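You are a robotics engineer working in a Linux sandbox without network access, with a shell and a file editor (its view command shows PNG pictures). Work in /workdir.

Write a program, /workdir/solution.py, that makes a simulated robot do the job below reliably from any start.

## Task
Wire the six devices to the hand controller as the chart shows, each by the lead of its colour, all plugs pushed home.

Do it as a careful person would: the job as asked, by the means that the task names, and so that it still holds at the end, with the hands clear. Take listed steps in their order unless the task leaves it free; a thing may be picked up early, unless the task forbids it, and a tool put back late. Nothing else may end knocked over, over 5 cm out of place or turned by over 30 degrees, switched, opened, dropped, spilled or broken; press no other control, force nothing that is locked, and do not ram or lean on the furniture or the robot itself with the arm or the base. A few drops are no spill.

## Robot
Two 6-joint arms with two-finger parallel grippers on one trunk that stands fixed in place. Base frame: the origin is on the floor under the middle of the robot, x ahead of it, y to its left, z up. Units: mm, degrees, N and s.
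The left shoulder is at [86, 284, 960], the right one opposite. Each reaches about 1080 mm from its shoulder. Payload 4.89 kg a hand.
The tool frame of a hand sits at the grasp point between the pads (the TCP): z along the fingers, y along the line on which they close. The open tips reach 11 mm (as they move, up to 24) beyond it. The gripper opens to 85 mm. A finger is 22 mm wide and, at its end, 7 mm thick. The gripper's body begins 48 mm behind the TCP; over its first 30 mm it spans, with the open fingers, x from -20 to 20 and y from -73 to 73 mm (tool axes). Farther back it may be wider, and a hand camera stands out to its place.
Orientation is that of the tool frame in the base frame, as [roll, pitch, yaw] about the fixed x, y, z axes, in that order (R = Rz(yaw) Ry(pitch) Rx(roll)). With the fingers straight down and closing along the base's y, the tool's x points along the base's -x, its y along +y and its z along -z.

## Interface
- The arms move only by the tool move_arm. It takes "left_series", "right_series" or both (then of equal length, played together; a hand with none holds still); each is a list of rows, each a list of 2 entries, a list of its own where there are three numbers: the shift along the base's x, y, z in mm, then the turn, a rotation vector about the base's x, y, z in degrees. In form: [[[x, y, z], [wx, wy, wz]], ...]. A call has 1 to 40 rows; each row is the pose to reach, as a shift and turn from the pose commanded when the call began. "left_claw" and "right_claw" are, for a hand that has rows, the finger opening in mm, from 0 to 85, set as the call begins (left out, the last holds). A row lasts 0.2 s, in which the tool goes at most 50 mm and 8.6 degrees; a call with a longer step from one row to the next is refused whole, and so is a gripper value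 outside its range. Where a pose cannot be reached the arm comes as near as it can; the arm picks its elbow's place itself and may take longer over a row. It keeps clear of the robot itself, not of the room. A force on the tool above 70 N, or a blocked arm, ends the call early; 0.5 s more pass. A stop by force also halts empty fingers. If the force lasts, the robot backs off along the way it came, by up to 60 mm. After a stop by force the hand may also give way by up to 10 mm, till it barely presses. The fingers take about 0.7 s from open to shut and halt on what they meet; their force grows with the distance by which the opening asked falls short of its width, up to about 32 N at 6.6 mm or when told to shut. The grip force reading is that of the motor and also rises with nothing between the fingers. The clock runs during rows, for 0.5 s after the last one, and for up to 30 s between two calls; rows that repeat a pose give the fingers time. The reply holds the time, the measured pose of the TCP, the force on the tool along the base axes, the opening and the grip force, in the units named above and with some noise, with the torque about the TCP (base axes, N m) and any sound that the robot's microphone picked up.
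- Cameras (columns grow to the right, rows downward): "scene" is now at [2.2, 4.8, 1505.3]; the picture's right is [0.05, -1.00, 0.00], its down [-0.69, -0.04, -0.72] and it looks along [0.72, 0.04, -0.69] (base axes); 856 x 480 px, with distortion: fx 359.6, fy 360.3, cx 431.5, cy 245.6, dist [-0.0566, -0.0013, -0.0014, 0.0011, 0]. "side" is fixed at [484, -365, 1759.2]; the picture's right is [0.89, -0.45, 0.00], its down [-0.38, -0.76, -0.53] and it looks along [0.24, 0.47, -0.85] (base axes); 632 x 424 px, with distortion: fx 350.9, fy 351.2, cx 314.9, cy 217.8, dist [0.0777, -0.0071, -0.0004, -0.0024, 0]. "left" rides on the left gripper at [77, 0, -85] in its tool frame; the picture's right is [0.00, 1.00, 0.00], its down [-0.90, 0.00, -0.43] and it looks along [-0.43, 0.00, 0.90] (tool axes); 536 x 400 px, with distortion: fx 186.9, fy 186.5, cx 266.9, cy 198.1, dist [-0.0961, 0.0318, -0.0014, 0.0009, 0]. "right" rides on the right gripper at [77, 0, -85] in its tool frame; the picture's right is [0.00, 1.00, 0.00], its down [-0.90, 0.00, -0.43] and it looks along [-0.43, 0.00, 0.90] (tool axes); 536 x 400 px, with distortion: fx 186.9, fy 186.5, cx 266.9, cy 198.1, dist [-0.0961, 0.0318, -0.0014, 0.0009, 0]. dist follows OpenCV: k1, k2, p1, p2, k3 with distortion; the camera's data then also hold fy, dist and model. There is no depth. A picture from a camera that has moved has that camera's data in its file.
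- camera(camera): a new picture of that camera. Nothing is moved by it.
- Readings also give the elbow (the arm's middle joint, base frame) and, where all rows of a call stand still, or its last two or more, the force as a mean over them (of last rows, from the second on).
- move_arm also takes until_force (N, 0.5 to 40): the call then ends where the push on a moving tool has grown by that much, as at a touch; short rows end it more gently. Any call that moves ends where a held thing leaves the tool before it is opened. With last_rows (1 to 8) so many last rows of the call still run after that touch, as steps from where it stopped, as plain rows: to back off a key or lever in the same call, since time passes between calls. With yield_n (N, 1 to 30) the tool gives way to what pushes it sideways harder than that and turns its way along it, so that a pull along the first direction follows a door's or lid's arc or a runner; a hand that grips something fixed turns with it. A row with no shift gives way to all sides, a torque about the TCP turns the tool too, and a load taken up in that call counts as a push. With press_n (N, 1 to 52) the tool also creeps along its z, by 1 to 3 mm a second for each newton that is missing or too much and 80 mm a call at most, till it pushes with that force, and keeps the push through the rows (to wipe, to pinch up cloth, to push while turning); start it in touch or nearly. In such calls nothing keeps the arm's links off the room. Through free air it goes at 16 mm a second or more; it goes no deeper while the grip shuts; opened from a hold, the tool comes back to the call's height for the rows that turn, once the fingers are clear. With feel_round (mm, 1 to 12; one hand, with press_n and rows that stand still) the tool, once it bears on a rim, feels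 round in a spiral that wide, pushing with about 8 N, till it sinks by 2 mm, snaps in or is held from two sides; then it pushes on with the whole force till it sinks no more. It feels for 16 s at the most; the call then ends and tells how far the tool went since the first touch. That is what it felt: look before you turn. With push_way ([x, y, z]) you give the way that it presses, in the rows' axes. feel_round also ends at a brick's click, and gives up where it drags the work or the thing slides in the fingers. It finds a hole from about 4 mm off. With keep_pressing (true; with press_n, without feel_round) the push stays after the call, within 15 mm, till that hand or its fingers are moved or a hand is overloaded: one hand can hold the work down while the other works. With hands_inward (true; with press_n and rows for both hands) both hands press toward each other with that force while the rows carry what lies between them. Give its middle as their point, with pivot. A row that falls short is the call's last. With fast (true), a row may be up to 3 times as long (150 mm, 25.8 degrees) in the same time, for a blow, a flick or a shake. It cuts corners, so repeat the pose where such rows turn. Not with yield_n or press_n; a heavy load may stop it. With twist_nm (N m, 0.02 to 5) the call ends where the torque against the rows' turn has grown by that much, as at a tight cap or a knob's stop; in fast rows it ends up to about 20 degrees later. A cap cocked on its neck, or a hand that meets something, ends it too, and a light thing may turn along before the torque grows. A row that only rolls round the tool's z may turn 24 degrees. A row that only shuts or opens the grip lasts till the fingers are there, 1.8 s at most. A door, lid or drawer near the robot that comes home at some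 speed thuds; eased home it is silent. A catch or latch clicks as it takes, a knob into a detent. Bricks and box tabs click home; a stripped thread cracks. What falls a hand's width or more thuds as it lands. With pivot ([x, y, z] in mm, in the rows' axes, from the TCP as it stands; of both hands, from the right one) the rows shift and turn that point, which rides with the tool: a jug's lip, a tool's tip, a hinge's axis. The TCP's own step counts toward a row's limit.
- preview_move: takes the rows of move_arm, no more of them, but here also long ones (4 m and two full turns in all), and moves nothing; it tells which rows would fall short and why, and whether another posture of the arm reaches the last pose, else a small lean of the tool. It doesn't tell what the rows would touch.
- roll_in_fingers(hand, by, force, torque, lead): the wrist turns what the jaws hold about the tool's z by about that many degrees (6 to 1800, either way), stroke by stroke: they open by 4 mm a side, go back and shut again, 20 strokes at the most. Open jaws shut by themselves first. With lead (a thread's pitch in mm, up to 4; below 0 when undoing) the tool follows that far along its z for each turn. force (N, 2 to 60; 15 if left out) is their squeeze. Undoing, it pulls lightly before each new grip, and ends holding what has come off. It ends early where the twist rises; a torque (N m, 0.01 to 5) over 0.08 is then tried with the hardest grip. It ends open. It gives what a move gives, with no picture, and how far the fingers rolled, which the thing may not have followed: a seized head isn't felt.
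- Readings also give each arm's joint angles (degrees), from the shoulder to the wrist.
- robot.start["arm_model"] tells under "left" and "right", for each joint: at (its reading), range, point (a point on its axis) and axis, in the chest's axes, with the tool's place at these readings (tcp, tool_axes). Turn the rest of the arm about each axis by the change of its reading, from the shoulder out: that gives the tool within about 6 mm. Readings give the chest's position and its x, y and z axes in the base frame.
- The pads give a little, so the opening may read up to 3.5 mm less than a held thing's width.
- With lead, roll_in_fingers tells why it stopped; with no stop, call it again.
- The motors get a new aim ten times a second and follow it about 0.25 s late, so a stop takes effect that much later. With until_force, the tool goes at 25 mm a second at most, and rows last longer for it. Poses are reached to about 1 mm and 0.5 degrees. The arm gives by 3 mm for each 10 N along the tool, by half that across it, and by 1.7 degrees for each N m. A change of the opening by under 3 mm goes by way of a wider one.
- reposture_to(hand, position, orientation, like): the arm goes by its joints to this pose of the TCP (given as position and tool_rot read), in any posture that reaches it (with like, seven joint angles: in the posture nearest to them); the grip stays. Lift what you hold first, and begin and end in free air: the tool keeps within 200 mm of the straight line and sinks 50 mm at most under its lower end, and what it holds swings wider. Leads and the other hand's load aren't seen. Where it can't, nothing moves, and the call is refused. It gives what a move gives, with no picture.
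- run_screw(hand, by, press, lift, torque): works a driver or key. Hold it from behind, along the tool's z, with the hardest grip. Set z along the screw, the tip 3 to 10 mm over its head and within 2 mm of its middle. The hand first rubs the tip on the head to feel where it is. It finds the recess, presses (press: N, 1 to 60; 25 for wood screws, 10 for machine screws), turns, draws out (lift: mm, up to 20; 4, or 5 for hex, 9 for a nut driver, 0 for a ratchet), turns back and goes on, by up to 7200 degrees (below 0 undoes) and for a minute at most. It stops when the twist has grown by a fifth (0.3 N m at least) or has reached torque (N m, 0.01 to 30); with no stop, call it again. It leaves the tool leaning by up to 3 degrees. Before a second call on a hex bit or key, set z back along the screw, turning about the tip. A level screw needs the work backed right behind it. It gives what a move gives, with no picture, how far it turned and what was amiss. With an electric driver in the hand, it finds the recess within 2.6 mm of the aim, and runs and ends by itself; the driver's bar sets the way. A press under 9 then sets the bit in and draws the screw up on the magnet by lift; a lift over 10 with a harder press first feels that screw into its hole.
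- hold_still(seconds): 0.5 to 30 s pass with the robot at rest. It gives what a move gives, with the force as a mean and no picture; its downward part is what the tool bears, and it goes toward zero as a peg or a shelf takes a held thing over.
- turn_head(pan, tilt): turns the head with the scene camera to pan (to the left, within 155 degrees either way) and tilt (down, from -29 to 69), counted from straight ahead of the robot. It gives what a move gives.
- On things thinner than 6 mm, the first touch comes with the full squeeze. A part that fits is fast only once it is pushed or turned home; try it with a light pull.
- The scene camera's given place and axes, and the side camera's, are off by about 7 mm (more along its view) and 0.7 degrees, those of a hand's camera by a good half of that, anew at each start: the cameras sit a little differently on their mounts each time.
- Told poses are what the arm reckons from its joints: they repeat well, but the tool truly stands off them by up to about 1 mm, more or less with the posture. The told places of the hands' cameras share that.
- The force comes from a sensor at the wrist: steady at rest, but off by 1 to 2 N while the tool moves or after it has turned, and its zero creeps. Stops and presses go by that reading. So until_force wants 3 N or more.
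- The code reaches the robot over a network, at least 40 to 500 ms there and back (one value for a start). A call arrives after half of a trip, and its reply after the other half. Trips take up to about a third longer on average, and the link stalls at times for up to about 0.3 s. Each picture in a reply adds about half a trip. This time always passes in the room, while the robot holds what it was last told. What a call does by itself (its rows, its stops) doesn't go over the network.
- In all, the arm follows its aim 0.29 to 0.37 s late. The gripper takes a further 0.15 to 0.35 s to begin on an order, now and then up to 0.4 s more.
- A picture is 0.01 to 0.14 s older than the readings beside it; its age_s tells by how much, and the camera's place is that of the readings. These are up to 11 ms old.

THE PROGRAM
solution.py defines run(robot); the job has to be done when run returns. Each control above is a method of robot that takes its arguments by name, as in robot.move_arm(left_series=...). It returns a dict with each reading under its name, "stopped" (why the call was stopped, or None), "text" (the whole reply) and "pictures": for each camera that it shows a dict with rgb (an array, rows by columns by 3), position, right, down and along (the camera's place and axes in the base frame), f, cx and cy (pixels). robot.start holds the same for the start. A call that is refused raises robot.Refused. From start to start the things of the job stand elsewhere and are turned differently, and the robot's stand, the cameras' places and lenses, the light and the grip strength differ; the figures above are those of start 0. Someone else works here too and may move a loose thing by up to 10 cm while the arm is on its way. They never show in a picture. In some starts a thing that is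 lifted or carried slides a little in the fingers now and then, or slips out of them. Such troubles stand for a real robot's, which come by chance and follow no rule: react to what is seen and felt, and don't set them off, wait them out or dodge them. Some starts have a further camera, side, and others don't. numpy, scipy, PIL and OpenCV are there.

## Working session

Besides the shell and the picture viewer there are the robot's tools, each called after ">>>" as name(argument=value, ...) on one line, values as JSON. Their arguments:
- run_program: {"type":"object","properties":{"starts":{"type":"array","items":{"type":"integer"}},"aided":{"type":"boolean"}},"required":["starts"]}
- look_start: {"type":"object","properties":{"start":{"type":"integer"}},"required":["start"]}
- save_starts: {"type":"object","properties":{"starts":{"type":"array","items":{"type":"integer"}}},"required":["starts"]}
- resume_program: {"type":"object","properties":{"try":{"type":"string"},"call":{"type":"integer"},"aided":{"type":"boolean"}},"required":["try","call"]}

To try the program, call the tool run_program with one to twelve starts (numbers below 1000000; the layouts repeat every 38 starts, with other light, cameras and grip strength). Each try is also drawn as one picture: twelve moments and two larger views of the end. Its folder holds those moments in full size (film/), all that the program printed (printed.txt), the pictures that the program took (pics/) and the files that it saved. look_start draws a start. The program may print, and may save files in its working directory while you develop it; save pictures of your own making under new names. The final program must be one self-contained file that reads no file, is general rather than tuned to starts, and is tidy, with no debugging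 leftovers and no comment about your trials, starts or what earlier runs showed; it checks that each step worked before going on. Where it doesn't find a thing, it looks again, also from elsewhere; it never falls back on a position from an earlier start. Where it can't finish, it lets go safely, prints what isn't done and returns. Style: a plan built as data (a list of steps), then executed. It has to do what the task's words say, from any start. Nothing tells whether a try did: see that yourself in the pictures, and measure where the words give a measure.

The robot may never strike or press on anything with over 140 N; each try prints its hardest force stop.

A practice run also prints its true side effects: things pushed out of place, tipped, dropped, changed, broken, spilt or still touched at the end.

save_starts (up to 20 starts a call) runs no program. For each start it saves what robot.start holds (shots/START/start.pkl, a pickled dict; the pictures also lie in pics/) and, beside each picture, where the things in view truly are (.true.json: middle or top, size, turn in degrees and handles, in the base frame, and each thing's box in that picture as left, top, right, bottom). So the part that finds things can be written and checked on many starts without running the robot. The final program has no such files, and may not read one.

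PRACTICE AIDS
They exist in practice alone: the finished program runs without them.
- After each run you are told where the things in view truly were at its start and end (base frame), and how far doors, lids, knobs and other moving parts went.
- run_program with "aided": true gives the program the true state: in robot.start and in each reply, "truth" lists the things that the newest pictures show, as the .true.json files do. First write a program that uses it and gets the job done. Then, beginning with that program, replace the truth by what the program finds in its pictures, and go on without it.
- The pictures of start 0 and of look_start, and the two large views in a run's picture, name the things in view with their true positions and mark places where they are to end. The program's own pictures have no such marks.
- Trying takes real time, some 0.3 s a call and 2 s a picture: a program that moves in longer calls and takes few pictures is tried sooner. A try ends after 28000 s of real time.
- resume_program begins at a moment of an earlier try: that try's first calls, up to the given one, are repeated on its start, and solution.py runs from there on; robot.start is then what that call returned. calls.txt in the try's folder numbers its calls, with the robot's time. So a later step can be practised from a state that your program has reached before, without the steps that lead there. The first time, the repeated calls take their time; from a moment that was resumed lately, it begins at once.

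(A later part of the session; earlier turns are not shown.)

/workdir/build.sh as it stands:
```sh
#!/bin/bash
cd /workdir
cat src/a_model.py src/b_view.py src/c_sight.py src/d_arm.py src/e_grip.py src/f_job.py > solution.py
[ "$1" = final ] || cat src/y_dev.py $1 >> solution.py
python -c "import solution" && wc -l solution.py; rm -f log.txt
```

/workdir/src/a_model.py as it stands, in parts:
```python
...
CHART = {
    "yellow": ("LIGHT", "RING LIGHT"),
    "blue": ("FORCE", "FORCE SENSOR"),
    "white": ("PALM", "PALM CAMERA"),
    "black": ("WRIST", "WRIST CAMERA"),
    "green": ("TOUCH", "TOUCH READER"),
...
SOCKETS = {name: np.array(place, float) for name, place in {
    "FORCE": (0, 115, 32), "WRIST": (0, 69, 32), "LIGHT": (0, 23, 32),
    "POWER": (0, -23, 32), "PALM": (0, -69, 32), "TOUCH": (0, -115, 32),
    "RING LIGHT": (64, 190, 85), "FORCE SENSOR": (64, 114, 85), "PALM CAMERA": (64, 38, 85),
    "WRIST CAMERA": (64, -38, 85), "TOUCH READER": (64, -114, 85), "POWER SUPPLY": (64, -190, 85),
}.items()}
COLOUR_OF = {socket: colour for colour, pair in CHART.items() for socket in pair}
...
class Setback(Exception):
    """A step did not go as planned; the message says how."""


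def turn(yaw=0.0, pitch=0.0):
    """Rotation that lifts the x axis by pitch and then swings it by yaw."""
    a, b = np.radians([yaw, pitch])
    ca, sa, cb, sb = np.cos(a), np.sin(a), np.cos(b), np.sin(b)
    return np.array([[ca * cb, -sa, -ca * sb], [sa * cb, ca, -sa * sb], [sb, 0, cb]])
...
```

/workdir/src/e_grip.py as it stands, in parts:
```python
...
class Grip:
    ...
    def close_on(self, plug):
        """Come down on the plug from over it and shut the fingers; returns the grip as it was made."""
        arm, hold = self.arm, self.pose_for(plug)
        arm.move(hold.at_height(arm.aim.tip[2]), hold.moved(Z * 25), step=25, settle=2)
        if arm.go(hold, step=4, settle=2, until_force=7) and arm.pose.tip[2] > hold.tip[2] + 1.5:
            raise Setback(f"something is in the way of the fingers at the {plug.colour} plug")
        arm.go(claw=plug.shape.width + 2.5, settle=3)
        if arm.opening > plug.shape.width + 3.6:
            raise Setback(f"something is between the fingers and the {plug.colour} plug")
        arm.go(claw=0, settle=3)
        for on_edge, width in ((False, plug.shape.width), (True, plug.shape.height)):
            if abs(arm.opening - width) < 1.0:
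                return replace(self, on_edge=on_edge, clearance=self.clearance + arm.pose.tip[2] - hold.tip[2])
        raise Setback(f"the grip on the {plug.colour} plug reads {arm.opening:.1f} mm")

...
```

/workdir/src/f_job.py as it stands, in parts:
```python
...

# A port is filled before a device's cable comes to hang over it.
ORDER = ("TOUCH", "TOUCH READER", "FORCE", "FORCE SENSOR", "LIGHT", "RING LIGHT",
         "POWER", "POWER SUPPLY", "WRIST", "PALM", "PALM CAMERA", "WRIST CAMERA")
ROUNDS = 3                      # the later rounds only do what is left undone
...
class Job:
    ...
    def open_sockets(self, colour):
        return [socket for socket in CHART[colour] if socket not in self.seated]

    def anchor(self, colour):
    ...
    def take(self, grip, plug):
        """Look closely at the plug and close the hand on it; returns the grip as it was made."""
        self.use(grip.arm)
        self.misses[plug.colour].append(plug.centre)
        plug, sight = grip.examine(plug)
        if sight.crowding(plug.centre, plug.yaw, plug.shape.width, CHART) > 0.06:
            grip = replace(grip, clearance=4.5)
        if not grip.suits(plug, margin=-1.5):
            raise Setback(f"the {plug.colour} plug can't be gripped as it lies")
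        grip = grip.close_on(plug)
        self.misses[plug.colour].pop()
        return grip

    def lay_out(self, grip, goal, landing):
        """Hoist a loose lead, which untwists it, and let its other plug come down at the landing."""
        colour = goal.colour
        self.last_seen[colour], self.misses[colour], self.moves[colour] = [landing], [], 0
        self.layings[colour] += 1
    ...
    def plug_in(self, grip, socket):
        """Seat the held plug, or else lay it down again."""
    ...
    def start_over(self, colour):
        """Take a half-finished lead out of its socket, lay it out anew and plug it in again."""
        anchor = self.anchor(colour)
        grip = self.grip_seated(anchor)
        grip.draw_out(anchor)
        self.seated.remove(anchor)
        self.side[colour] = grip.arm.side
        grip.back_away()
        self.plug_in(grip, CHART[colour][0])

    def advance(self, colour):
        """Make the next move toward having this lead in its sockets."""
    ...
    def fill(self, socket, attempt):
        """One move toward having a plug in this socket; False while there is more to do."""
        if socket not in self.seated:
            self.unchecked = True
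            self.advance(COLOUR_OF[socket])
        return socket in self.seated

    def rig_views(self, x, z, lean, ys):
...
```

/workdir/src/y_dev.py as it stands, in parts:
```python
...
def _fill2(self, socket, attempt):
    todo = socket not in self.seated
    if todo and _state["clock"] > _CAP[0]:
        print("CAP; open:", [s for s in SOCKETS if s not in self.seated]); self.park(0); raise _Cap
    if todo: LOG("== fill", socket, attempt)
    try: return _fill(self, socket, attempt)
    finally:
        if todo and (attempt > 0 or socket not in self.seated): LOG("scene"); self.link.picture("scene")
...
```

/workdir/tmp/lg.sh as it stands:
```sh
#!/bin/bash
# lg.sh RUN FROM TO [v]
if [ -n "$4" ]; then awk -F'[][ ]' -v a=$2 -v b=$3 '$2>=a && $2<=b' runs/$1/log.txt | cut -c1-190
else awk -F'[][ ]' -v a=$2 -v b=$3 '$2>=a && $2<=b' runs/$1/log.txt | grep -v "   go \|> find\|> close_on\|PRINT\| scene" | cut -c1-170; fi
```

```bash
cd /workdir && tmp/lg.sh 025_start47 160 200 v | cut -c1-170; tmp/lg.sh 025_start51 195 222 v | cut -c1-170
```

```text
[162 375]    pic right <[-60.0, -251.2, 174.9] y-0 l5> w 84.9
[162 375] < find [<yellow [-68.5, -284.3, 6.0] y-71 s0.85>]
[163 379] > examine <left l20 c1.5> <yellow [-68.5, -284.3, 6.0] y-71 s0.85>
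[164 385]    go l <[-69.1, -283.7, 65.1] y-71 l20> F [4.0, -0.9, 1.2] w 25.7 {'claw': 26} 
[165 385]    pic left <[-69.1, -283.7, 65.1] y-71 l20> w 25.7
[165 385]       true yellow [-67.4, -288.4, 6.2] -72.0
[165 385] < examine [<yellow [-66.6, -287.7, 6.0] y-72 s1.07>, ]
[165 385] > close_on <left l20 c1.5> <yellow [-66.6, -287.7, 6.0] y-72 s1.07>
[167 390]    go l <[-66.6, -286.5, 5.4] y-72 l20> F [-0.8, -0.2, 0.5] w 25.7 {'until_force': 7} 
[168 392]    go l <[-66.6, -286.5, 5.4] y-72 l20> F [-0.4, -0.1, 0.7] w 14.9 {'claw': 14.5} 
[169 393]    go l <[-66.6, -286.5, 5.4] y-72 l20> F [-0.3, 0.2, 0.5] w 12.1 {'claw': 0} 
[169 393] < close_on <left l20 c1.7>
[169 393] > insert <left l20 c1.7> RING LIGHT 0
[173 407]    go l <[26.6, 189.8, 83.8] y0 l20> F [-3.2, 1.1, -0.4] w 12.1 {} 
[174 411]    go l <[53.5, 190.5, 85.3] y-0 l19> F [-1.2, 0.3, -0.4] w 12.1 {'until_force': 17.0} the force on the tool ch
[175 413]    go l <[53.9, 190.3, 84.4] y0 l22> F [-17.2, 1.7, 0.9] w 12.1 {'press_n': 17.0} 
[176 430]    go l <[53.4, 190.8, 85.0] y-1 l23 t-4> F [-6.6, -5.7, -3.4] w 12.1 {'feel_round': 5, 'press_n': 17.0} 
[177 431]    go l <[53.6, 190.4, 84.7] y-0 l23> F [-17.4, -4.6, -2.8] w 12.1 {'press_n': 17.0} 
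[178 433]    go l <[54.0, 190.8, 83.9] y0 l26> F [-17.3, -5.2, -3.2] w 12.1 {'press_n': 17.0} 
[179 434]    go l <[54.0, 190.7, 83.2] y0 l29> F [-18.9, -5.7, -2.7] w 12.1 {'press_n': 17.0} 
[179 434] > draw_out <left l20 c1.7> RING LIGHT
[180 438]    go l <[24.1, 193.4, 85.7] y0 l21> F [0.1, -0.5, -0.9] w 12.1 {} 
[180 438] !! insert the plug did not go home in RING LIGHT
[180 438] PRINT RING LIGHT: the plug did not go home in RING LIGHT
[180 438] > put_down  <left l20 c1.7> RING LIGHT
[180 438] < best_spot <yellow [-85.0, -225.0, 6.0] y-35 s0.00>
[182 445] > lay <left l20 c1.7> <yellow [-85.0, -225.0, 6.0] y-35 s0.00>
[184 449]    go l <[-86.6, -224.0, 6.0] y-35 l20> F [0.4, -0.5, -0.1] w 12.1 {'until_force': 6} 
[185 451]    go l <[-86.6, -223.9, 6.0] y-35 l20> F [0.2, -0.6, 0.2] w 25.1 {'claw': 25.1} 
[186 452] scene
[187 452] == fill RING LIGHT 1
[187 452] > find  yellow
[191 462]    pic right <[-59.8, -225.2, 175.1] y-0 l5> w 84.9
[191 462] < find [<yellow [-93.4, -215.2, 6.0] y-70 s0.93>]
[192 466] > examine <left l20 c1.5> <yellow [-93.4, -215.2, 6.0] y-70 s0.93>
[193 471]    go l <[-93.1, -214.4, 65.0] y-70 l20> F [1.5, -0.9, 0.2] w 26.4 {'claw': 26} 
[194 471]    pic left <[-93.1, -214.4, 65.0] y-70 l20> w 26.4
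[194 471]       true yellow [-93.5, -215.5, 6.2] -70.0
[194 471] < examine [<yellow [-93.1, -213.9, 6.0] y-70 s1.07>, ]
[194 471] > close_on <left l20 c1.5> <yellow [-93.1, -213.9, 6.0] y-70 s1.07>
[196 476]    go l <[-93.2, -212.1, 4.8] y-70 l20> F [0.1, -0.3, 0.6] w 26.4 {'until_force': 7} 
[197 478]    go l <[-93.2, -212.1, 4.8] y-70 l20> F [0.0, -0.8, 0.4] w 14.3 {'claw': 14.5} 
[198 480]    go l <[-93.2, -212.1, 4.9] y-70 l20> F [-0.2, -0.2, 0.4] w 12.1 {'claw': 0} 
[198 480] < close_on <left l20 c1.1>
[198 480] > insert <left l20 c1.1> RING LIGHT 0
[196 457]    pic right <[-59.5, -251.9, 174.0] y-0 l5> w 85.3
[196 457] < find [<yellow [-73.5, -289.9, 6.0] y-73 s0.93>]
[196 457] > examine <right l20 c1.5> <yellow [-73.5, -289.9, 6.0] y-73 s0.93>
[197 462]    go r <[-74.1, -288.8, 65.4] y-73 l20> F [1.3, -1.8, -4.8] w 25.5 {'claw': 26} 
[198 462]    pic right <[-74.1, -288.8, 65.4] y-73 l20> w 25.5
[198 462]       true yellow [-74.7, -291.3, 8.9] -75.9
[198 462] < examine [<yellow [-73.1, -291.6, 6.0] y-77 s1.09>, ]
[198 462] > close_on <right l20 c1.5> <yellow [-73.1, -291.6, 6.0] y-77 s1.09>
[200 467]    go r <[-73.3, -290.6, 5.0] y-77 l20> F [0.1, -0.3, -0.2] w 25.5 {'until_force': 7} 
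[201 469]    go r <[-73.3, -290.6, 5.1] y-77 l20> F [0.0, -0.3, -0.1] w 15.0 {'claw': 14.5} 
[202 471]    go r <[-73.3, -290.6, 5.1] y-77 l20> F [0.1, -0.2, -0.1] w 11.9 {'claw': 0} 
[202 471] < close_on <right l20 c1.3>
[202 471] > insert <right l20 c1.3> RING LIGHT 0
[206 485]    go r <[27.1, 189.8, 83.9] y0 l20> F [-1.5, 1.9, 5.0] w 11.9 {} 
[207 489]    go r <[53.3, 189.9, 84.2] y-0 l19> F [-1.1, -0.7, 0.0] w 11.9 {'until_force': 17.0} the force on the tool ch
[208 490]    go r <[53.4, 189.9, 83.6] y-0 l23> F [-17.2, -4.2, 2.0] w 11.9 {'press_n': 17.0} 
[209 492]    go r <[53.8, 189.9, 82.9] y-0 l26> F [-17.8, -4.7, 2.5] w 11.9 {'press_n': 17.0} 
[210 494]    go r <[54.1, 189.9, 81.9] y-0 l29> F [-19.4, -6.3, 2.1] w 11.9 {'press_n': 17.0} 
[211 510]    go r <[53.9, 188.9, 82.0] y2 l29> F [-3.6, 4.9, -15.3] w 11.9 {'feel_round': 5, 'press_n': 17.0} 
[212 512]    go r <[53.8, 189.6, 83.0] y0 l26> F [-16.4, 2.0, -15.6] w 11.9 {'press_n': 17.0} 
[213 514]    go r <[54.2, 189.5, 82.6] y-0 l29> F [-19.4, 0.6, -14.5] w 11.9 {'press_n': 17.0} 
[213 514] > draw_out <right l20 c1.3> RING LIGHT
[214 518]    go r <[25.8, 188.2, 94.4] y-0 l22> F [0.6, -0.3, -1.0] w 11.9 {} 
[214 518] !! insert the plug did not go home in RING LIGHT
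[214 518] PRINT RING LIGHT: the plug did not go home in RING LIGHT
[214 518] > put_down  <right l20 c1.3> RING LIGHT
[214 518] < best_spot <yellow [-100.0, -225.0, 6.0] y-70 s0.00>
[216 525] > lay <right l20 c1.3> <yellow [-100.0, -225.0, 6.0] y-70 s0.00>
[218 529]    go r <[-100.2, -223.9, 5.9] y-70 l20> F [-0.1, 0.2, 1.4] w 11.9 {'until_force': 6} 
[219 531]    go r <[-100.3, -224.3, 4.9] y-70 l20> F [-0.2, 0.4, -0.1] w 24.8 {'claw': 24.9} 
[220 532] scene
[221 532] == fill RING LIGHT 1
[221 532] > find  yellow
```

```bash
cd /workdir && sed -n 172,182p runs/025_start47/calls.txt | cut -c1-250; grep -h -A3 "> insert.*RING LIGHT" runs/02[45]_*/log.txt | grep "until_force': 17" | cut -c1-200 | awk '{print $5,$6,$7,$NF, $(NF-1),$(NF-2),$(NF-3)}' | sort | head -40
```

```text
172 405.6 s move_arm
173 406.9 s move_arm
174 411.2 s move_arm
175 412.8 s move_arm
176 429.7 s move_arm
177 431.2 s move_arm
178 432.8 s move_arm
179 434.3 s move_arm
180 438.2 s move_arm
181 440.0 s move_arm
182 445.1 s move_arm
<[40.3, 189.1, 89.1] ch tool the on
<[40.9, 191.0, 87.8] ch tool the on
<[42.0, 190.2, 86.3] ch tool the on
<[42.4, 189.4, 83.9] ch tool the on
<[44.8, 190.3, 85.2] ch tool the on
<[45.2, 190.2, 87.8] ch tool the on
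<[45.5, 189.7, 84.1] snap heard: ch tool
<[46.2, 189.5, 84.1] snap heard: ch tool
<[46.3, 190.0, 84.5] snap heard: ch tool
<[46.5, 189.6, 84.0] snap heard: ch tool
<[46.5, 190.4, 83.9] snap heard: ch tool
<[46.6, 188.9, 84.1] snap heard: ch tool
<[46.6, 189.5, 83.8] snap heard: ch tool
<[46.7, 189.3, 87.1] snap heard: ch tool
<[46.7, 189.6, 86.2] snap heard: ch tool
<[46.7, 189.9, 84.2] snap heard: ch tool
<[46.8, 190.7, 84.9] snap heard: ch tool
<[46.9, 189.9, 84.5] snap heard: ch tool
<[47.0, 189.7, 84.4] snap heard: ch tool
<[47.1, 190.1, 83.9] snap heard: ch tool
<[47.5, 190.0, 83.4] snap heard: ch tool
<[47.6, 190.4, 84.4] snap heard: ch tool
<[48.0, 190.4, 84.3] snap heard: ch tool
<[48.6, 190.8, 84.3] snap heard: ch tool
<[53.0, 190.4, 88.7] ch tool the on
<[53.3, 189.9, 84.2] ch tool the on
<[53.5, 190.5, 85.3] ch tool the on
```

```bash
cd /workdir && cp -r src old/src_v5 && python - <<'E'
import re
p='src/f_job.py'; s=open(p).read()
def rep(a,b):
    global s
    assert s.count(a)==1,(s.count(a),a); s=s.replace(a,b)
rep('''# A port is filled before a device's cable comes to hang over it.
ORDER = ("TOUCH", "TOUCH READER", "FORCE", "FORCE SENSOR", "LIGHT", "RING LIGHT",
         "POWER", "POWER SUPPLY", "WRIST", "PALM", "PALM CAMERA", "WRIST CAMERA")''',
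'''# A port is filled before a device's cable comes to hang over it, and each lead begins at
# the socket from which its other plug comes down well clear of the finished leads.
ORDER = ("TOUCH", "TOUCH READER", "FORCE", "FORCE SENSOR", "LIGHT", "RING LIGHT",
         "POWER", "POWER SUPPLY", "WRIST", "PALM CAMERA", "PALM", "WRIST CAMERA")''')
rep('''        return [socket for socket in CHART[colour] if socket not in self.seated]
''','''        return [socket for socket in ORDER if COLOUR_OF[socket] == colour and socket not in self.seated]
''')
rep('''        """Take a half-finished lead out of its socket, lay it out anew and plug it in again."""
        anchor = self.anchor(colour)
''','''        """Take a half-finished lead out, lay it out anew and begin at its other socket, unless that is over its port."""
        anchor, (port, device) = self.anchor(colour), CHART[colour]
        first = port if abs(SOCKETS[port][1] - SOCKETS[device][1]) < 50 else self.open_sockets(colour)[0]
''')
rep('''        self.plug_in(grip, CHART[colour][0])''','''        self.plug_in(grip, first)''')
rep('''        """One move toward having a plug in this socket; False while there is more to do."""
        if socket not in self.seated:
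            self.unchecked = True
            self.advance(COLOUR_OF[socket])
        return socket in self.seated
''','''        """One move toward having this socket's lead plugged in up to here; False while there is more to do."""
        colour = COLOUR_OF[socket]
        due = {other for other in ORDER[:ORDER.index(socket) + 1] if COLOUR_OF[other] == colour}
        if due - self.seated:
            self.unchecked = True
            self.advance(colour)
        return due <= self.seated
''')
rep('''        grip = grip.close_on(plug)
        self.misses[plug.colour].pop()
        return grip
''','''        try:
            grip = grip.close_on(plug)
        except Blocked:
            self.misses[plug.colour].append(plug.centre)
            raise
        self.misses[plug.colour].pop()
        return grip
''')
open(p,'w').write(s)
p='src/e_grip.py'; s=open(p).read()
rep('''raise Setback(f"something is in the way of the fingers''','''raise Blocked(f"something is in the way of the fingers''')
open(p,'w').write(s)
p='src/a_model.py'; s=open(p).read()
rep('''    """A step did not go as planned; the message says how."""

''','''    """A step did not go as planned; the message says how."""


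class Blocked(Setback):
    """A setback that the same move would meet again."""

''')
open(p,'w').write(s)
p='src/y_dev.py'; s=open(p).read()
rep("    todo = socket not in self.seated\n","    todo = any(o not in self.seated for o in ORDER[:ORDER.index(socket)+1] if COLOUR_OF[o] == COLOUR_OF[socket])\n")
open(p,'w').write(s)
E
./build.sh && timeout 500 python tmp/mock.py 0.08 0 10 | tail -15
```

```text
1428 solution.py
ok 10 of 10
```

>>> run_program(starts=[79,74,82,86,94,95,96,98,99,100,102,108], aided=true)

```text
start 79: the program ran to its end; ended at 873 s after 333 calls; force stops 0; side effects: none; picture: runs/026_start79/film.png
truly, at the start (base frame, mm): yellow lead middle [861.0, -456.0, 743.0]; yellow plug middle [948.0, -423.0, 746.0], turned -96.0 degrees; yellow plug middle [999.0, -463.0, 746.0], turned -96.0 degrees; blue lead middle [720.0, 226.0, 743.0]; blue plug middle [809.0, 210.0, 747.0], turned -88.0 degrees; blue plug middle [862.0, 247.0, 747.0], turned -88.0 degrees; white lead middle [652.0, 327.0, 744.0]; white plug middle [741.0, 339.0, 746.0], turned -67.0 degrees; white plug middle [776.0, 394.0, 745.0], turned -73.0 degrees; black lead middle [651.0, -443.0, 742.0]; black plug middle [721.0, -389.0, 745.0], turned -66.0 degrees; black plug middle [785.0, -398.0, 745.0], turned -66.0 degrees; green lead middle [611.0, 339.0, 742.0]; green plug middle [671.0, 277.0, 747.0], turned -118.0 degrees; green plug middle [744.0, 277.0, 746.0], turned -118.0 degrees; red lead middle [801.0, -602.0, 742.0]
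truly, at the end (base frame, mm): yellow lead middle [723.0, 11.0, 780.0]; yellow plug middle [777.0, -77.0, 772.0], turned -90.0 degrees; yellow plug middle [841.0, 90.0, 825.0], turned -90.0 degrees; blue lead middle [704.0, 37.0, 773.0]; blue plug middle [777.0, 14.0, 772.0], turned -90.0 degrees; blue plug middle [840.0, 14.0, 826.0], turned -90.0 degrees; white lead middle [722.0, -115.0, 774.0]; white plug middle [838.0, -63.0, 825.0], turned -90.0 degrees; white plug middle [774.0, -169.0, 772.0], turned -90.0 degrees; black lead middle [702.0, -99.0, 772.0]; black plug middle [774.0, -31.0, 772.0], turned -90.0 degrees; black plug middle [838.0, -138.0, 825.0], turned -90.0 degrees; green lead middle [707.0, -185.0, 774.0]; green plug middle [777.0, -215.0, 772.0], turned -90.0 degrees; green plug middle [841.0, -214.0, 825.0], turned -90.0 degrees; red lead middle [706.0, -215.0, 772.0]
All twelve plugs are home.
clock 872.8 calls 333

start 74: the program ran to its end; ended at 901 s after 336 calls; force stops 0; side effects: none; picture: runs/026_start74/film.png
truly, at the start (base frame, mm): yellow lead middle [835.0, -402.0, 742.0]; yellow plug middle [924.0, -387.0, 746.0], turned -93.0 degrees; yellow plug middle [977.0, -425.0, 746.0], turned -93.0 degrees; blue lead middle [888.0, 352.0, 743.0]; blue plug middle [970.0, 314.0, 747.0], turned -103.0 degrees; blue plug middle [1031.0, 335.0, 747.0], turned -103.0 degrees; white lead middle [771.0, 438.0, 742.0]; white plug middle [858.0, 426.0, 745.0], turned -85.0 degrees; white plug middle [910.0, 465.0, 745.0], turned -85.0 degrees; black lead middle [678.0, -325.0, 742.0]; black plug middle [751.0, -275.0, 745.0], turned -68.0 degrees; black plug middle [814.0, -286.0, 745.0], turned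 -68.0 degrees; green lead middle [833.0, 398.0, 743.0]; green plug middle [920.0, 377.0, 746.0], turned -95.0 degrees; green plug middle [978.0, 407.0, 746.0], turned -95.0 degrees; red lead middle [790.0, -467.0, 742.0]
truly, at the end (base frame, mm): yellow lead middle [769.0, 113.0, 776.0]; yellow plug middle [827.0, 23.0, 772.0], turned -90.0 degrees; yellow plug middle [891.0, 190.0, 825.0], turned -90.0 degrees; blue lead middle [754.0, 136.0, 771.0]; blue plug middle [827.0, 115.0, 772.0], turned -90.0 degrees; blue plug middle [891.0, 114.0, 825.0], turned -90.0 degrees; white lead middle [772.0, -17.0, 775.0]; white plug middle [889.0, 37.0, 825.0], turned -90.0 degrees; white plug middle [824.0, -69.0, 772.0], turned -90.0 degrees; black lead middle [751.0, 3.0, 775.0]; black plug middle [824.0, 69.0, 772.0], turned -90.0 degrees; black plug middle [888.0, -38.0, 825.0], turned -90.0 degrees; green lead middle [753.0, -100.0, 771.0]; green plug middle [827.0, -115.0, 772.0], turned -90.0 degrees; green plug middle [891.0, -114.0, 825.0], turned -90.0 degrees; red lead middle [756.0, -112.0, 777.0]
All twelve plugs are home.
clock 900.1 calls 336

start 82: the program ran to its end; ended at 818 s after 330 calls; force stops 0; side effects: none; picture: runs/026_start82/film.png
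truly, at the start (base frame, mm): yellow lead middle [730.0, -427.0, 745.0]; yellow plug middle [800.0, -367.0, 746.0], turned -62.0 degrees; yellow plug middle [862.0, -372.0, 746.0], turned -59.0 degrees; blue lead middle [716.0, 345.0, 743.0]; blue plug middle [791.0, 295.0, 747.0], turned -112.0 degrees; blue plug middle [854.0, 306.0, 747.0], turned -112.0 degrees; white lead middle [668.0, 490.0, 742.0]; white plug middle [745.0, 447.0, 745.0], turned -106.0 degrees; white plug middle [807.0, 464.0, 745.0], turned -106.0 degrees; black lead middle [821.0, -338.0, 742.0]; black plug middle [907.0, -318.0, 745.0], turned -90.0 degrees; black plug middle [962.0, -353.0, 745.0], turned -90.0 degrees; green lead middle [689.0, 418.0, 742.0]; green plug middle [766.0, 370.0, 746.0], turned -110.0 degrees; green plug middle [829.0, 383.0, 746.0], turned -110.0 degrees; red lead middle [703.0, -425.0, 743.0]
truly, at the end (base frame, mm): yellow lead middle [719.0, 113.0, 776.0]; yellow plug middle [777.0, 23.0, 772.0], turned -90.0 degrees; yellow plug middle [841.0, 190.0, 825.0], turned -90.0 degrees; blue lead middle [704.0, 136.0, 771.0]; blue plug middle [777.0, 115.0, 772.0], turned -90.0 degrees; blue plug middle [841.0, 114.0, 825.0], turned -90.0 degrees; white lead middle [722.0, -16.0, 775.0]; white plug middle [838.0, 38.0, 825.0], turned -90.0 degrees; white plug middle [774.0, -69.0, 772.0], turned -90.0 degrees; black lead middle [701.0, 3.0, 774.0]; black plug middle [775.0, 69.0, 772.0], turned -90.0 degrees; black plug middle [838.0, -38.0, 825.0], turned -90.0 degrees; green lead middle [705.0, -88.0, 773.0]; green plug middle [777.0, -115.0, 772.0], turned -90.0 degrees; green plug middle [841.0, -114.0, 825.0], turned -90.0 degrees; red lead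 middle [707.0, -118.0, 772.0]
All twelve plugs are home.
clock 817.4 calls 330

start 86: the program ran to its end; ended at 858 s after 361 calls; force stops 0; side effects: none; picture: runs/026_start86/film.png
truly, at the start (base frame, mm): yellow lead middle [871.0, -360.0, 742.0]; yellow plug middle [964.0, -357.0, 746.0], turned -108.0 degrees; yellow plug middle [1005.0, -406.0, 746.0], turned -108.0 degrees; blue lead middle [673.0, 223.0, 742.0]; blue plug middle [763.0, 227.0, 747.0], turned -75.0 degrees; blue plug middle [807.0, 275.0, 747.0], turned -75.0 degrees; white lead middle [799.0, 478.0, 742.0]; white plug middle [858.0, 413.0, 745.0], turned -125.0 degrees; white plug middle [922.0, 408.0, 745.0], turned -125.0 degrees; black lead middle [636.0, -310.0, 742.0]; black plug middle [722.0, -289.0, 745.0], turned -89.0 degrees; black plug middle [777.0, -322.0, 745.0], turned -89.0 degrees; green lead middle [817.0, 377.0, 742.0]; green plug middle [897.0, 334.0, 746.0], turned -105.0 degrees; green plug middle [959.0, 352.0, 746.0], turned -105.0 degrees; red lead middle [812.0, -426.0, 742.0]
truly, at the end (base frame, mm): yellow lead middle [717.0, 65.0, 779.0]; yellow plug middle [777.0, -27.0, 772.0], turned -90.0 degrees; yellow plug middle [841.0, 140.0, 825.0], turned -90.0 degrees; blue lead middle [705.0, 89.0, 773.0]; blue plug middle [776.0, 65.0, 772.0], turned -90.0 degrees; blue plug middle [841.0, 64.0, 825.0], turned -90.0 degrees; white lead middle [722.0, -66.0, 774.0]; white plug middle [838.0, -12.0, 825.0], turned -90.0 degrees; white plug middle [774.0, -119.0, 772.0], turned -90.0 degrees; black lead middle [702.0, -47.0, 773.0]; black plug middle [774.0, 19.0, 772.0], turned -90.0 degrees; black plug middle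 [838.0, -88.0, 825.0], turned -90.0 degrees; green lead middle [707.0, -134.0, 774.0]; green plug middle [777.0, -165.0, 772.0], turned -90.0 degrees; green plug middle [841.0, -164.0, 825.0], turned -90.0 degrees; red lead middle [706.0, -165.0, 773.0]
All twelve plugs are home.
clock 857.6 calls 361

start 94: the program ran to its end; ended at 822 s after 331 calls; force stops 0; side effects: none; picture: runs/026_start94/film.png
truly, at the start (base frame, mm): yellow lead middle [789.0, -497.0, 742.0]; yellow plug middle [878.0, -481.0, 746.0], turned -92.0 degrees; yellow plug middle [932.0, -517.0, 746.0], turned -92.0 degrees; blue lead middle [735.0, 160.0, 743.0]; blue plug middle [824.0, 167.0, 747.0], turned -73.0 degrees; blue plug middle [867.0, 216.0, 747.0], turned -73.0 degrees; white lead middle [858.0, 254.0, 742.0]; white plug middle [945.0, 261.0, 745.0], turned -73.0 degrees; white plug middle [988.0, 310.0, 745.0], turned -73.0 degrees; black lead middle [743.0, -429.0, 742.0]; black plug middle [824.0, -393.0, 745.0], turned -79.0 degrees; black plug middle [884.0, -416.0, 745.0], turned -79.0 degrees; green lead middle [637.0, 309.0, 742.0]; green plug middle [723.0, 280.0, 746.0], turned -96.0 degrees; green plug middle [781.0, 308.0, 746.0], turned -96.0 degrees; red lead middle [706.0, -556.0, 742.0]
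truly, at the end (base frame, mm): yellow lead middle [717.0, 13.0, 778.0]; yellow plug middle [777.0, -77.0, 772.0], turned -90.0 degrees; yellow plug middle [841.0, 90.0, 825.0], turned -90.0 degrees; blue lead middle [704.0, 37.0, 772.0]; blue plug middle [776.0, 14.0, 772.0], turned -90.0 degrees; blue plug middle [841.0, 13.0, 825.0], turned -90.0 degrees; white lead middle [721.0, -120.0, 772.0]; white plug middle [838.0, -63.0, 824.0], turned -90.0 degrees; white plug middle [774.0, -169.0, 772.0], turned -90.0 degrees; black lead middle [701.0, -97.0, 774.0]; black plug middle [774.0, -31.0, 772.0], turned -90.0 degrees; black plug middle [838.0, -139.0, 825.0], turned -90.0 degrees; green lead middle [707.0, -183.0, 773.0]; green plug middle [777.0, -215.0, 772.0], turned -90.0 degrees; green plug middle [841.0, -214.0, 825.0], turned -90.0 degrees; red lead middle [706.0, -219.0, 772.0]
All twelve plugs are home.
clock 821.2 calls 331

start 95: the program ran to its end; ended at 785 s after 333 calls; force stops 0; side effects: none; picture: runs/026_start95/film.png
truly, at the start (base frame, mm): yellow lead middle [768.0, -475.0, 742.0]; yellow plug middle [846.0, -429.0, 746.0], turned -72.0 degrees; yellow plug middle [908.0, -444.0, 746.0], turned -72.0 degrees; blue lead middle [790.0, 222.0, 743.0]; blue plug middle [873.0, 257.0, 747.0], turned -55.0 degrees; blue plug middle [898.0, 317.0, 747.0], turned -55.0 degrees; white lead middle [858.0, 396.0, 742.0]; white plug middle [945.0, 381.0, 745.0], turned -87.0 degrees; white plug middle [998.0, 418.0, 745.0], turned -87.0 degrees; black lead middle [848.0, -370.0, 742.0]; black plug middle [932.0, -344.0, 745.0], turned -86.0 degrees; black plug middle [989.0, -374.0, 745.0], turned -86.0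 degrees; green lead middle [633.0, 345.0, 742.0]; green plug middle [708.0, 295.0, 746.0], turned -111.0 degrees; green plug middle [772.0, 307.0, 746.0], turned -111.0 degrees; red lead middle [641.0, -541.0, 742.0]
truly, at the end (base frame, mm): yellow lead middle [717.0, 64.0, 778.0]; yellow plug middle [777.0, -27.0, 772.0], turned -90.0 degrees; yellow plug middle [841.0, 140.0, 825.0], turned -90.0 degrees; blue lead middle [716.0, 80.0, 772.0]; blue plug middle [841.0, 63.0, 825.0], turned -90.0 degrees; blue plug middle [776.0, 64.0, 771.0], turned -90.0 degrees; white lead middle [728.0, -59.0, 775.0]; white plug middle [838.0, -13.0, 825.0], turned -90.0 degrees; white plug middle [774.0, -119.0, 772.0], turned -90.0 degrees; black lead middle [709.0, -45.0, 776.0]; black plug middle [838.0, -88.0, 825.0], turned -90.0 degrees; black plug middle [774.0, 19.0, 772.0], turned -90.0 degrees; green lead middle [706.0, -141.0, 770.0]; green plug middle [777.0, -165.0, 772.0], turned -90.0 degrees; green plug middle [841.0, -164.0, 825.0], turned -90.0 degrees; red lead middle [708.0, -165.0, 772.0]
All twelve plugs are home.
clock 784.3 calls 333

start 96: the program ran to its end; ended at 762 s after 328 calls; force stops 0; side effects: none; picture: runs/026_start96/film.png
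truly, at the start (base frame, mm): yellow lead middle [727.0, -475.0, 742.0]; yellow plug middle [798.0, -419.0, 746.0], turned -64.0 degrees; yellow plug middle [863.0, -426.0, 746.0], turned -64.0 degrees; blue lead middle [824.0, 296.0, 744.0]; blue plug middle [905.0, 271.0, 747.0], turned -109.0 degrees; blue plug middle [968.0, 285.0, 747.0], turned -109.0 degrees; white lead middle [822.0, 393.0, 742.0]; white plug middle [910.0, 396.0, 745.0], turned -75.0 degrees; white plug middle [955.0, 443.0, 745.0], turned -76.0 degrees; black lead middle [833.0, -381.0, 742.0]; black plug middle [916.0, -350.0, 745.0], turned -82.0 degrees; black plug middle [975.0, -376.0, 745.0], turned -82.0 degrees; green lead middle [702.0, 381.0, 744.0]; green plug middle [777.0, 321.0, 746.0], turned -119.0 degrees; green plug middle [831.0, 327.0, 747.0], turned -121.0 degrees; red lead middle [745.0, -579.0, 742.0]
truly, at the end (base frame, mm): yellow lead middle [717.0, 63.0, 779.0]; yellow plug middle [777.0, -27.0, 772.0], turned -90.0 degrees; yellow plug middle [841.0, 140.0, 825.0], turned -90.0 degrees; blue lead middle [702.0, 52.0, 772.0]; blue plug middle [777.0, 65.0, 772.0], turned -90.0 degrees; blue plug middle [840.0, 64.0, 824.0], turned -90.0 degrees; white lead middle [722.0, -64.0, 774.0]; white plug middle [838.0, -12.0, 825.0], turned -90.0 degrees; white plug middle [774.0, -119.0, 772.0], turned -90.0 degrees; black lead middle [701.0, -45.0, 774.0]; black plug middle [774.0, 19.0, 772.0], turned -90.0 degrees; black plug middle [838.0, -88.0, 825.0], turned -90.0 degrees; green lead middle [705.0, -138.0, 773.0]; green plug middle [777.0, -165.0, 772.0], turned -90.0 degrees; green plug middle [841.0, -164.0, 825.0], turned -90.0 degrees; red lead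 middle [706.0, -167.0, 772.0]
All twelve plugs are home.
clock 761.5 calls 328

start 98: the program ran to its end; ended at 894 s after 355 calls; force stops 0; side effects: none; picture: runs/026_start98/film.png
truly, at the start (base frame, mm): yellow lead middle [809.0, -315.0, 742.0]; yellow plug middle [900.0, -312.0, 746.0], turned -101.0 degrees; yellow plug middle [947.0, -356.0, 746.0], turned -101.0 degrees; blue lead middle [705.0, 281.0, 743.0]; blue plug middle [789.0, 313.0, 747.0], turned -56.0 degrees; blue plug middle [815.0, 372.0, 747.0], turned -56.0 degrees; white lead middle [702.0, 471.0, 742.0]; white plug middle [783.0, 508.0, 745.0], turned -53.0 degrees; white plug middle [806.0, 568.0, 745.0], turned -53.0 degrees; black lead middle [652.0, -196.0, 742.0]; black plug middle [740.0, -190.0, 745.0], turned -99.0 degrees; black plug middle [789.0, -232.0, 745.0], turned -99.0 degrees; green lead middle [768.0, 510.0, 745.0]; green plug middle [841.0, 453.0, 746.0], turned -102.0 degrees; green plug middle [902.0, 475.0, 746.0], turned -102.0 degrees; red lead middle [681.0, -430.0, 742.0]
truly, at the end (base frame, mm): yellow lead middle [726.0, 146.0, 782.0]; yellow plug middle [777.0, 73.0, 772.0], turned -90.0 degrees; yellow plug middle [841.0, 240.0, 825.0], turned -90.0 degrees; blue lead middle [711.0, 128.0, 784.0]; blue plug middle [777.0, 165.0, 772.0], turned -90.0 degrees; blue plug middle [840.0, 164.0, 825.0], turned 90.0 degrees; white lead middle [719.0, 68.0, 780.0]; white plug middle [838.0, 88.0, 825.0], turned -90.0 degrees; white plug middle [774.0, -19.0, 772.0], turned -90.0 degrees; black lead middle [701.0, 59.0, 773.0]; black plug middle [774.0, 119.0, 772.0], turned -90.0 degrees; black plug middle [838.0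, 12.0, 825.0], turned -90.0 degrees; green lead middle [719.0, -27.0, 766.0]; green plug middle [777.0, -65.0, 772.0], turned -90.0 degrees; green plug middle [841.0, -64.0, 825.0], turned -90.0 degrees; red lead middle [706.0, -64.0, 774.0]
All twelve plugs are home.
clock 893.5 calls 355

start 99: the program ran to its end; ended at 863 s after 342 calls; force stops 0; side effects: none; picture: runs/026_start99/film.png
truly, at the start (base frame, mm): yellow lead middle [829.0, -507.0, 742.0]; yellow plug middle [909.0, -465.0, 746.0], turned -75.0 degrees; yellow plug middle [971.0, -484.0, 746.0], turned -75.0 degrees; blue lead middle [794.0, 201.0, 743.0]; blue plug middle [882.0, 184.0, 747.0], turned -88.0 degrees; blue plug middle [936.0, 220.0, 747.0], turned -88.0 degrees; white lead middle [789.0, 332.0, 742.0]; white plug middle [875.0, 350.0, 745.0], turned -66.0 degrees; white plug middle [912.0, 403.0, 745.0], turned -66.0 degrees; black lead middle [861.0, -455.0, 742.0]; black plug middle [934.0, -414.0, 745.0], turned -62.0 degrees; black plug middle [999.0, -418.0, 745.0], turned -62.0 degrees; green lead middle [846.0, 286.0, 742.0]; green plug middle [936.0, 278.0, 746.0], turned -82.0 degrees; green plug middle [986.0, 320.0, 746.0], turned -82.0 degrees; red lead middle [815.0, -616.0, 742.0]
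truly, at the end (base frame, mm): yellow lead middle [718.0, 15.0, 776.0]; yellow plug middle [777.0, -77.0, 772.0], turned -90.0 degrees; yellow plug middle [841.0, 90.0, 825.0], turned -90.0 degrees; blue lead middle [717.0, 34.0, 771.0]; blue plug middle [841.0, 14.0, 825.0], turned -90.0 degrees; blue plug middle [777.0, 15.0, 772.0], turned -90.0 degrees; white lead middle [723.0, -114.0, 774.0]; white plug middle [838.0, -63.0, 825.0], turned -90.0 degrees; white plug middle [774.0, -169.0, 772.0], turned -90.0 degrees; black lead middle [701.0, -88.0, 775.0]; black plug middle [774.0, -31.0, 772.0], turned -90.0 degrees; black plug middle [838.0, -138.0, 825.0], turned -90.0 degrees; green lead middle [704.0, -190.0, 773.0]; green plug middle [777.0, -215.0, 772.0], turned -90.0 degrees; green plug middle [841.0, -214.0, 825.0], turned -90.0 degrees; red lead middle [706.0, -218.0, 772.0]
the blue lead to FORCE SENSOR: something is between the fingers and the blue plug
All twelve plugs are home.
clock 862.6 calls 342

start 100: the program ran to its end; ended at 887 s after 334 calls; force stops 0; side effects: none; picture: runs/026_start100/film.png
truly, at the start (base frame, mm): yellow lead middle [865.0, -337.0, 742.0]; yellow plug middle [953.0, -316.0, 746.0], turned -89.0 degrees; yellow plug middle [1008.0, -349.0, 746.0], turned -89.0 degrees; blue lead middle [812.0, 271.0, 743.0]; blue plug middle [902.0, 266.0, 747.0], turned -81.0 degrees; blue plug middle [951.0, 309.0, 747.0], turned -81.0 degrees; white lead middle [709.0, 501.0, 742.0]; white plug middle [781.0, 451.0, 745.0], turned -112.0 degrees; white plug middle [845.0, 461.0, 745.0], turned -112.0 degrees; black lead middle [714.0, -274.0, 742.0]; black plug middle [798.0, -244.0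, 745.0], turned -83.0 degrees; black plug middle [856.0, -272.0, 745.0], turned -83.0 degrees; green lead middle [691.0, 436.0, 742.0]; green plug middle [753.0, 370.0, 746.0], turned -124.0 degrees; green plug middle [818.0, 367.0, 746.0], turned -124.0 degrees; red lead middle [812.0, -414.0, 742.0]
truly, at the end (base frame, mm): yellow lead middle [768.0, 114.0, 778.0]; yellow plug middle [827.0, 23.0, 772.0], turned -90.0 degrees; yellow plug middle [891.0, 190.0, 825.0], turned -90.0 degrees; blue lead middle [771.0, 141.0, 769.0]; blue plug middle [890.0, 114.0, 824.0], turned -90.0 degrees; blue plug middle [827.0, 115.0, 772.0], turned -90.0 degrees; white lead middle [770.0, -21.0, 776.0]; white plug middle [889.0, 37.0, 825.0], turned -90.0 degrees; white plug middle [824.0, -69.0, 772.0], turned -90.0 degrees; black lead middle [751.0, 5.0, 773.0]; black plug middle [825.0, 69.0, 772.0], turned -90.0 degrees; black plug middle [888.0, -38.0, 825.0], turned -90.0 degrees; green lead middle [754.0, -93.0, 771.0]; green plug middle [827.0, -115.0, 772.0], turned -90.0 degrees; green plug middle [891.0, -114.0, 825.0], turned -90.0 degrees; red lead middle [757.0, -112.0, 776.0]
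All twelve plugs are home.
clock 886.2 calls 334

start 102: the program ran to its end; ended at 908 s after 344 calls; force stops 0; side effects: none; picture: runs/026_start102/film.png
truly, at the start (base frame, mm): yellow lead middle [831.0, -491.0, 742.0]; yellow plug middle [918.0, -467.0, 746.0], turned -87.0 degrees; yellow plug middle [974.0, -498.0, 746.0], turned -87.0 degrees; blue lead middle [735.0, 233.0, 744.0]; blue plug middle [816.0, 195.0, 747.0], turned -104.0 degrees; blue plug middle [874.0, 205.0, 747.0], turned -106.0 degrees; white lead middle [771.0, 408.0, 742.0]; white plug middle [837.0, 349.0, 745.0], turned -118.0 degrees; white plug middle [901.0, 353.0, 745.0], turned -118.0 degrees; black lead middle [743.0, -406.0, 742.0]; black plug middle [820.0, -364.0, 745.0], turned -74.0 degrees; black plug middle [882.0, -382.0, 745.0], turned -74.0 degrees; green lead middle [835.0, 263.0, 742.0]; green plug middle [925.0, 257.0, 746.0], turned -81.0 degrees; green plug middle [975.0, 300.0, 746.0], turned -80.0 degrees; red lead middle [708.0, -606.0, 742.0]
truly, at the end (base frame, mm): yellow lead middle [709.0, 16.0, 783.0]; yellow plug middle [777.0, -77.0, 772.0], turned -90.0 degrees; yellow plug middle [841.0, 89.0, 825.0], turned -87.0 degrees; blue lead middle [703.0, 34.0, 773.0]; blue plug middle [777.0, 14.0, 772.0], turned -90.0 degrees; blue plug middle [841.0, 13.0, 825.0], turned -90.0 degrees; white lead middle [721.0, -117.0, 774.0]; white plug middle [838.0, -63.0, 825.0], turned -90.0 degrees; white plug middle [774.0, -169.0, 772.0], turned -90.0 degrees; black lead middle [700.0, -96.0, 776.0]; black plug middle [774.0, -31.0, 772.0], turned -90.0 degrees; black plug middle [837.0, -139.0, 826.0], turned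 -90.0 degrees; green lead middle [709.0, -201.0, 769.0]; green plug middle [777.0, -215.0, 772.0], turned -90.0 degrees; green plug middle [841.0, -214.0, 825.0], turned -90.0 degrees; red lead middle [705.0, -210.0, 777.0]
the black lead to WRIST: the right hand was stopped: stopped in row 9 (right hand): the held thing left the tool; the commanded pose is now the measured one
All twelve plugs are home.
clock 907.8 calls 344

start 108: the program ran to its end; ended at 848 s after 334 calls; force stops 0; side effects: none; picture: runs/026_start108/film.png
truly, at the start (base frame, mm): yellow lead middle [843.0, -386.0, 742.0]; yellow plug middle [930.0, -363.0, 746.0], turned -88.0 degrees; yellow plug middle [986.0, -395.0, 746.0], turned -88.0 degrees; blue lead middle [664.0, 353.0, 741.0]; blue plug middle [738.0, 301.0, 747.0], turned -113.0 degrees; blue plug middle [801.0, 311.0, 747.0], turned -113.0 degrees; white lead middle [775.0, 541.0, 742.0]; white plug middle [843.0, 484.0, 745.0], turned -117.0 degrees; white plug middle [907.0, 489.0, 745.0], turned -117.0 degrees; black lead middle [717.0, -278.0, 742.0]; black plug middle [805.0, -272.0, 745.0], turned -99.0 degrees; black plug middle [854.0, -314.0, 745.0], turned -99.0 degrees; green lead middle [808.0, 425.0, 742.0]; green plug middle [893.0, 395.0, 746.0], turned -97.0 degrees; green plug middle [952.0, 423.0, 746.0], turned -97.0 degrees; red lead middle [792.0, -444.0, 742.0]
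truly, at the end (base frame, mm): yellow lead middle [767.0, 114.0, 778.0]; yellow plug middle [827.0, 23.0, 772.0], turned -90.0 degrees; yellow plug middle [891.0, 190.0, 825.0], turned -90.0 degrees; blue lead middle [754.0, 138.0, 772.0]; blue plug middle [826.0, 114.0, 771.0], turned -90.0 degrees; blue plug middle [891.0, 113.0, 825.0], turned -90.0 degrees; white lead middle [772.0, -13.0, 775.0]; white plug middle [889.0, 37.0, 825.0], turned -90.0 degrees; white plug middle [824.0, -69.0, 772.0], turned -90.0 degrees; black lead middle [751.0, 4.0, 772.0]; black plug middle [824.0, 69.0, 772.0], turned -90.0 degrees; black plug middle [888.0, -38.0, 824.0], turned -90.0 degrees; green lead middle [755.0, -87.0, 773.0]; green plug middle [827.0, -115.0, 772.0], turned -90.0 degrees; green plug middle [891.0, -114.0, 825.0], turned -90.0 degrees; red lead middle [756.0, -118.0, 772.0]
All twelve plugs are home.
clock 848.0 calls 334
```

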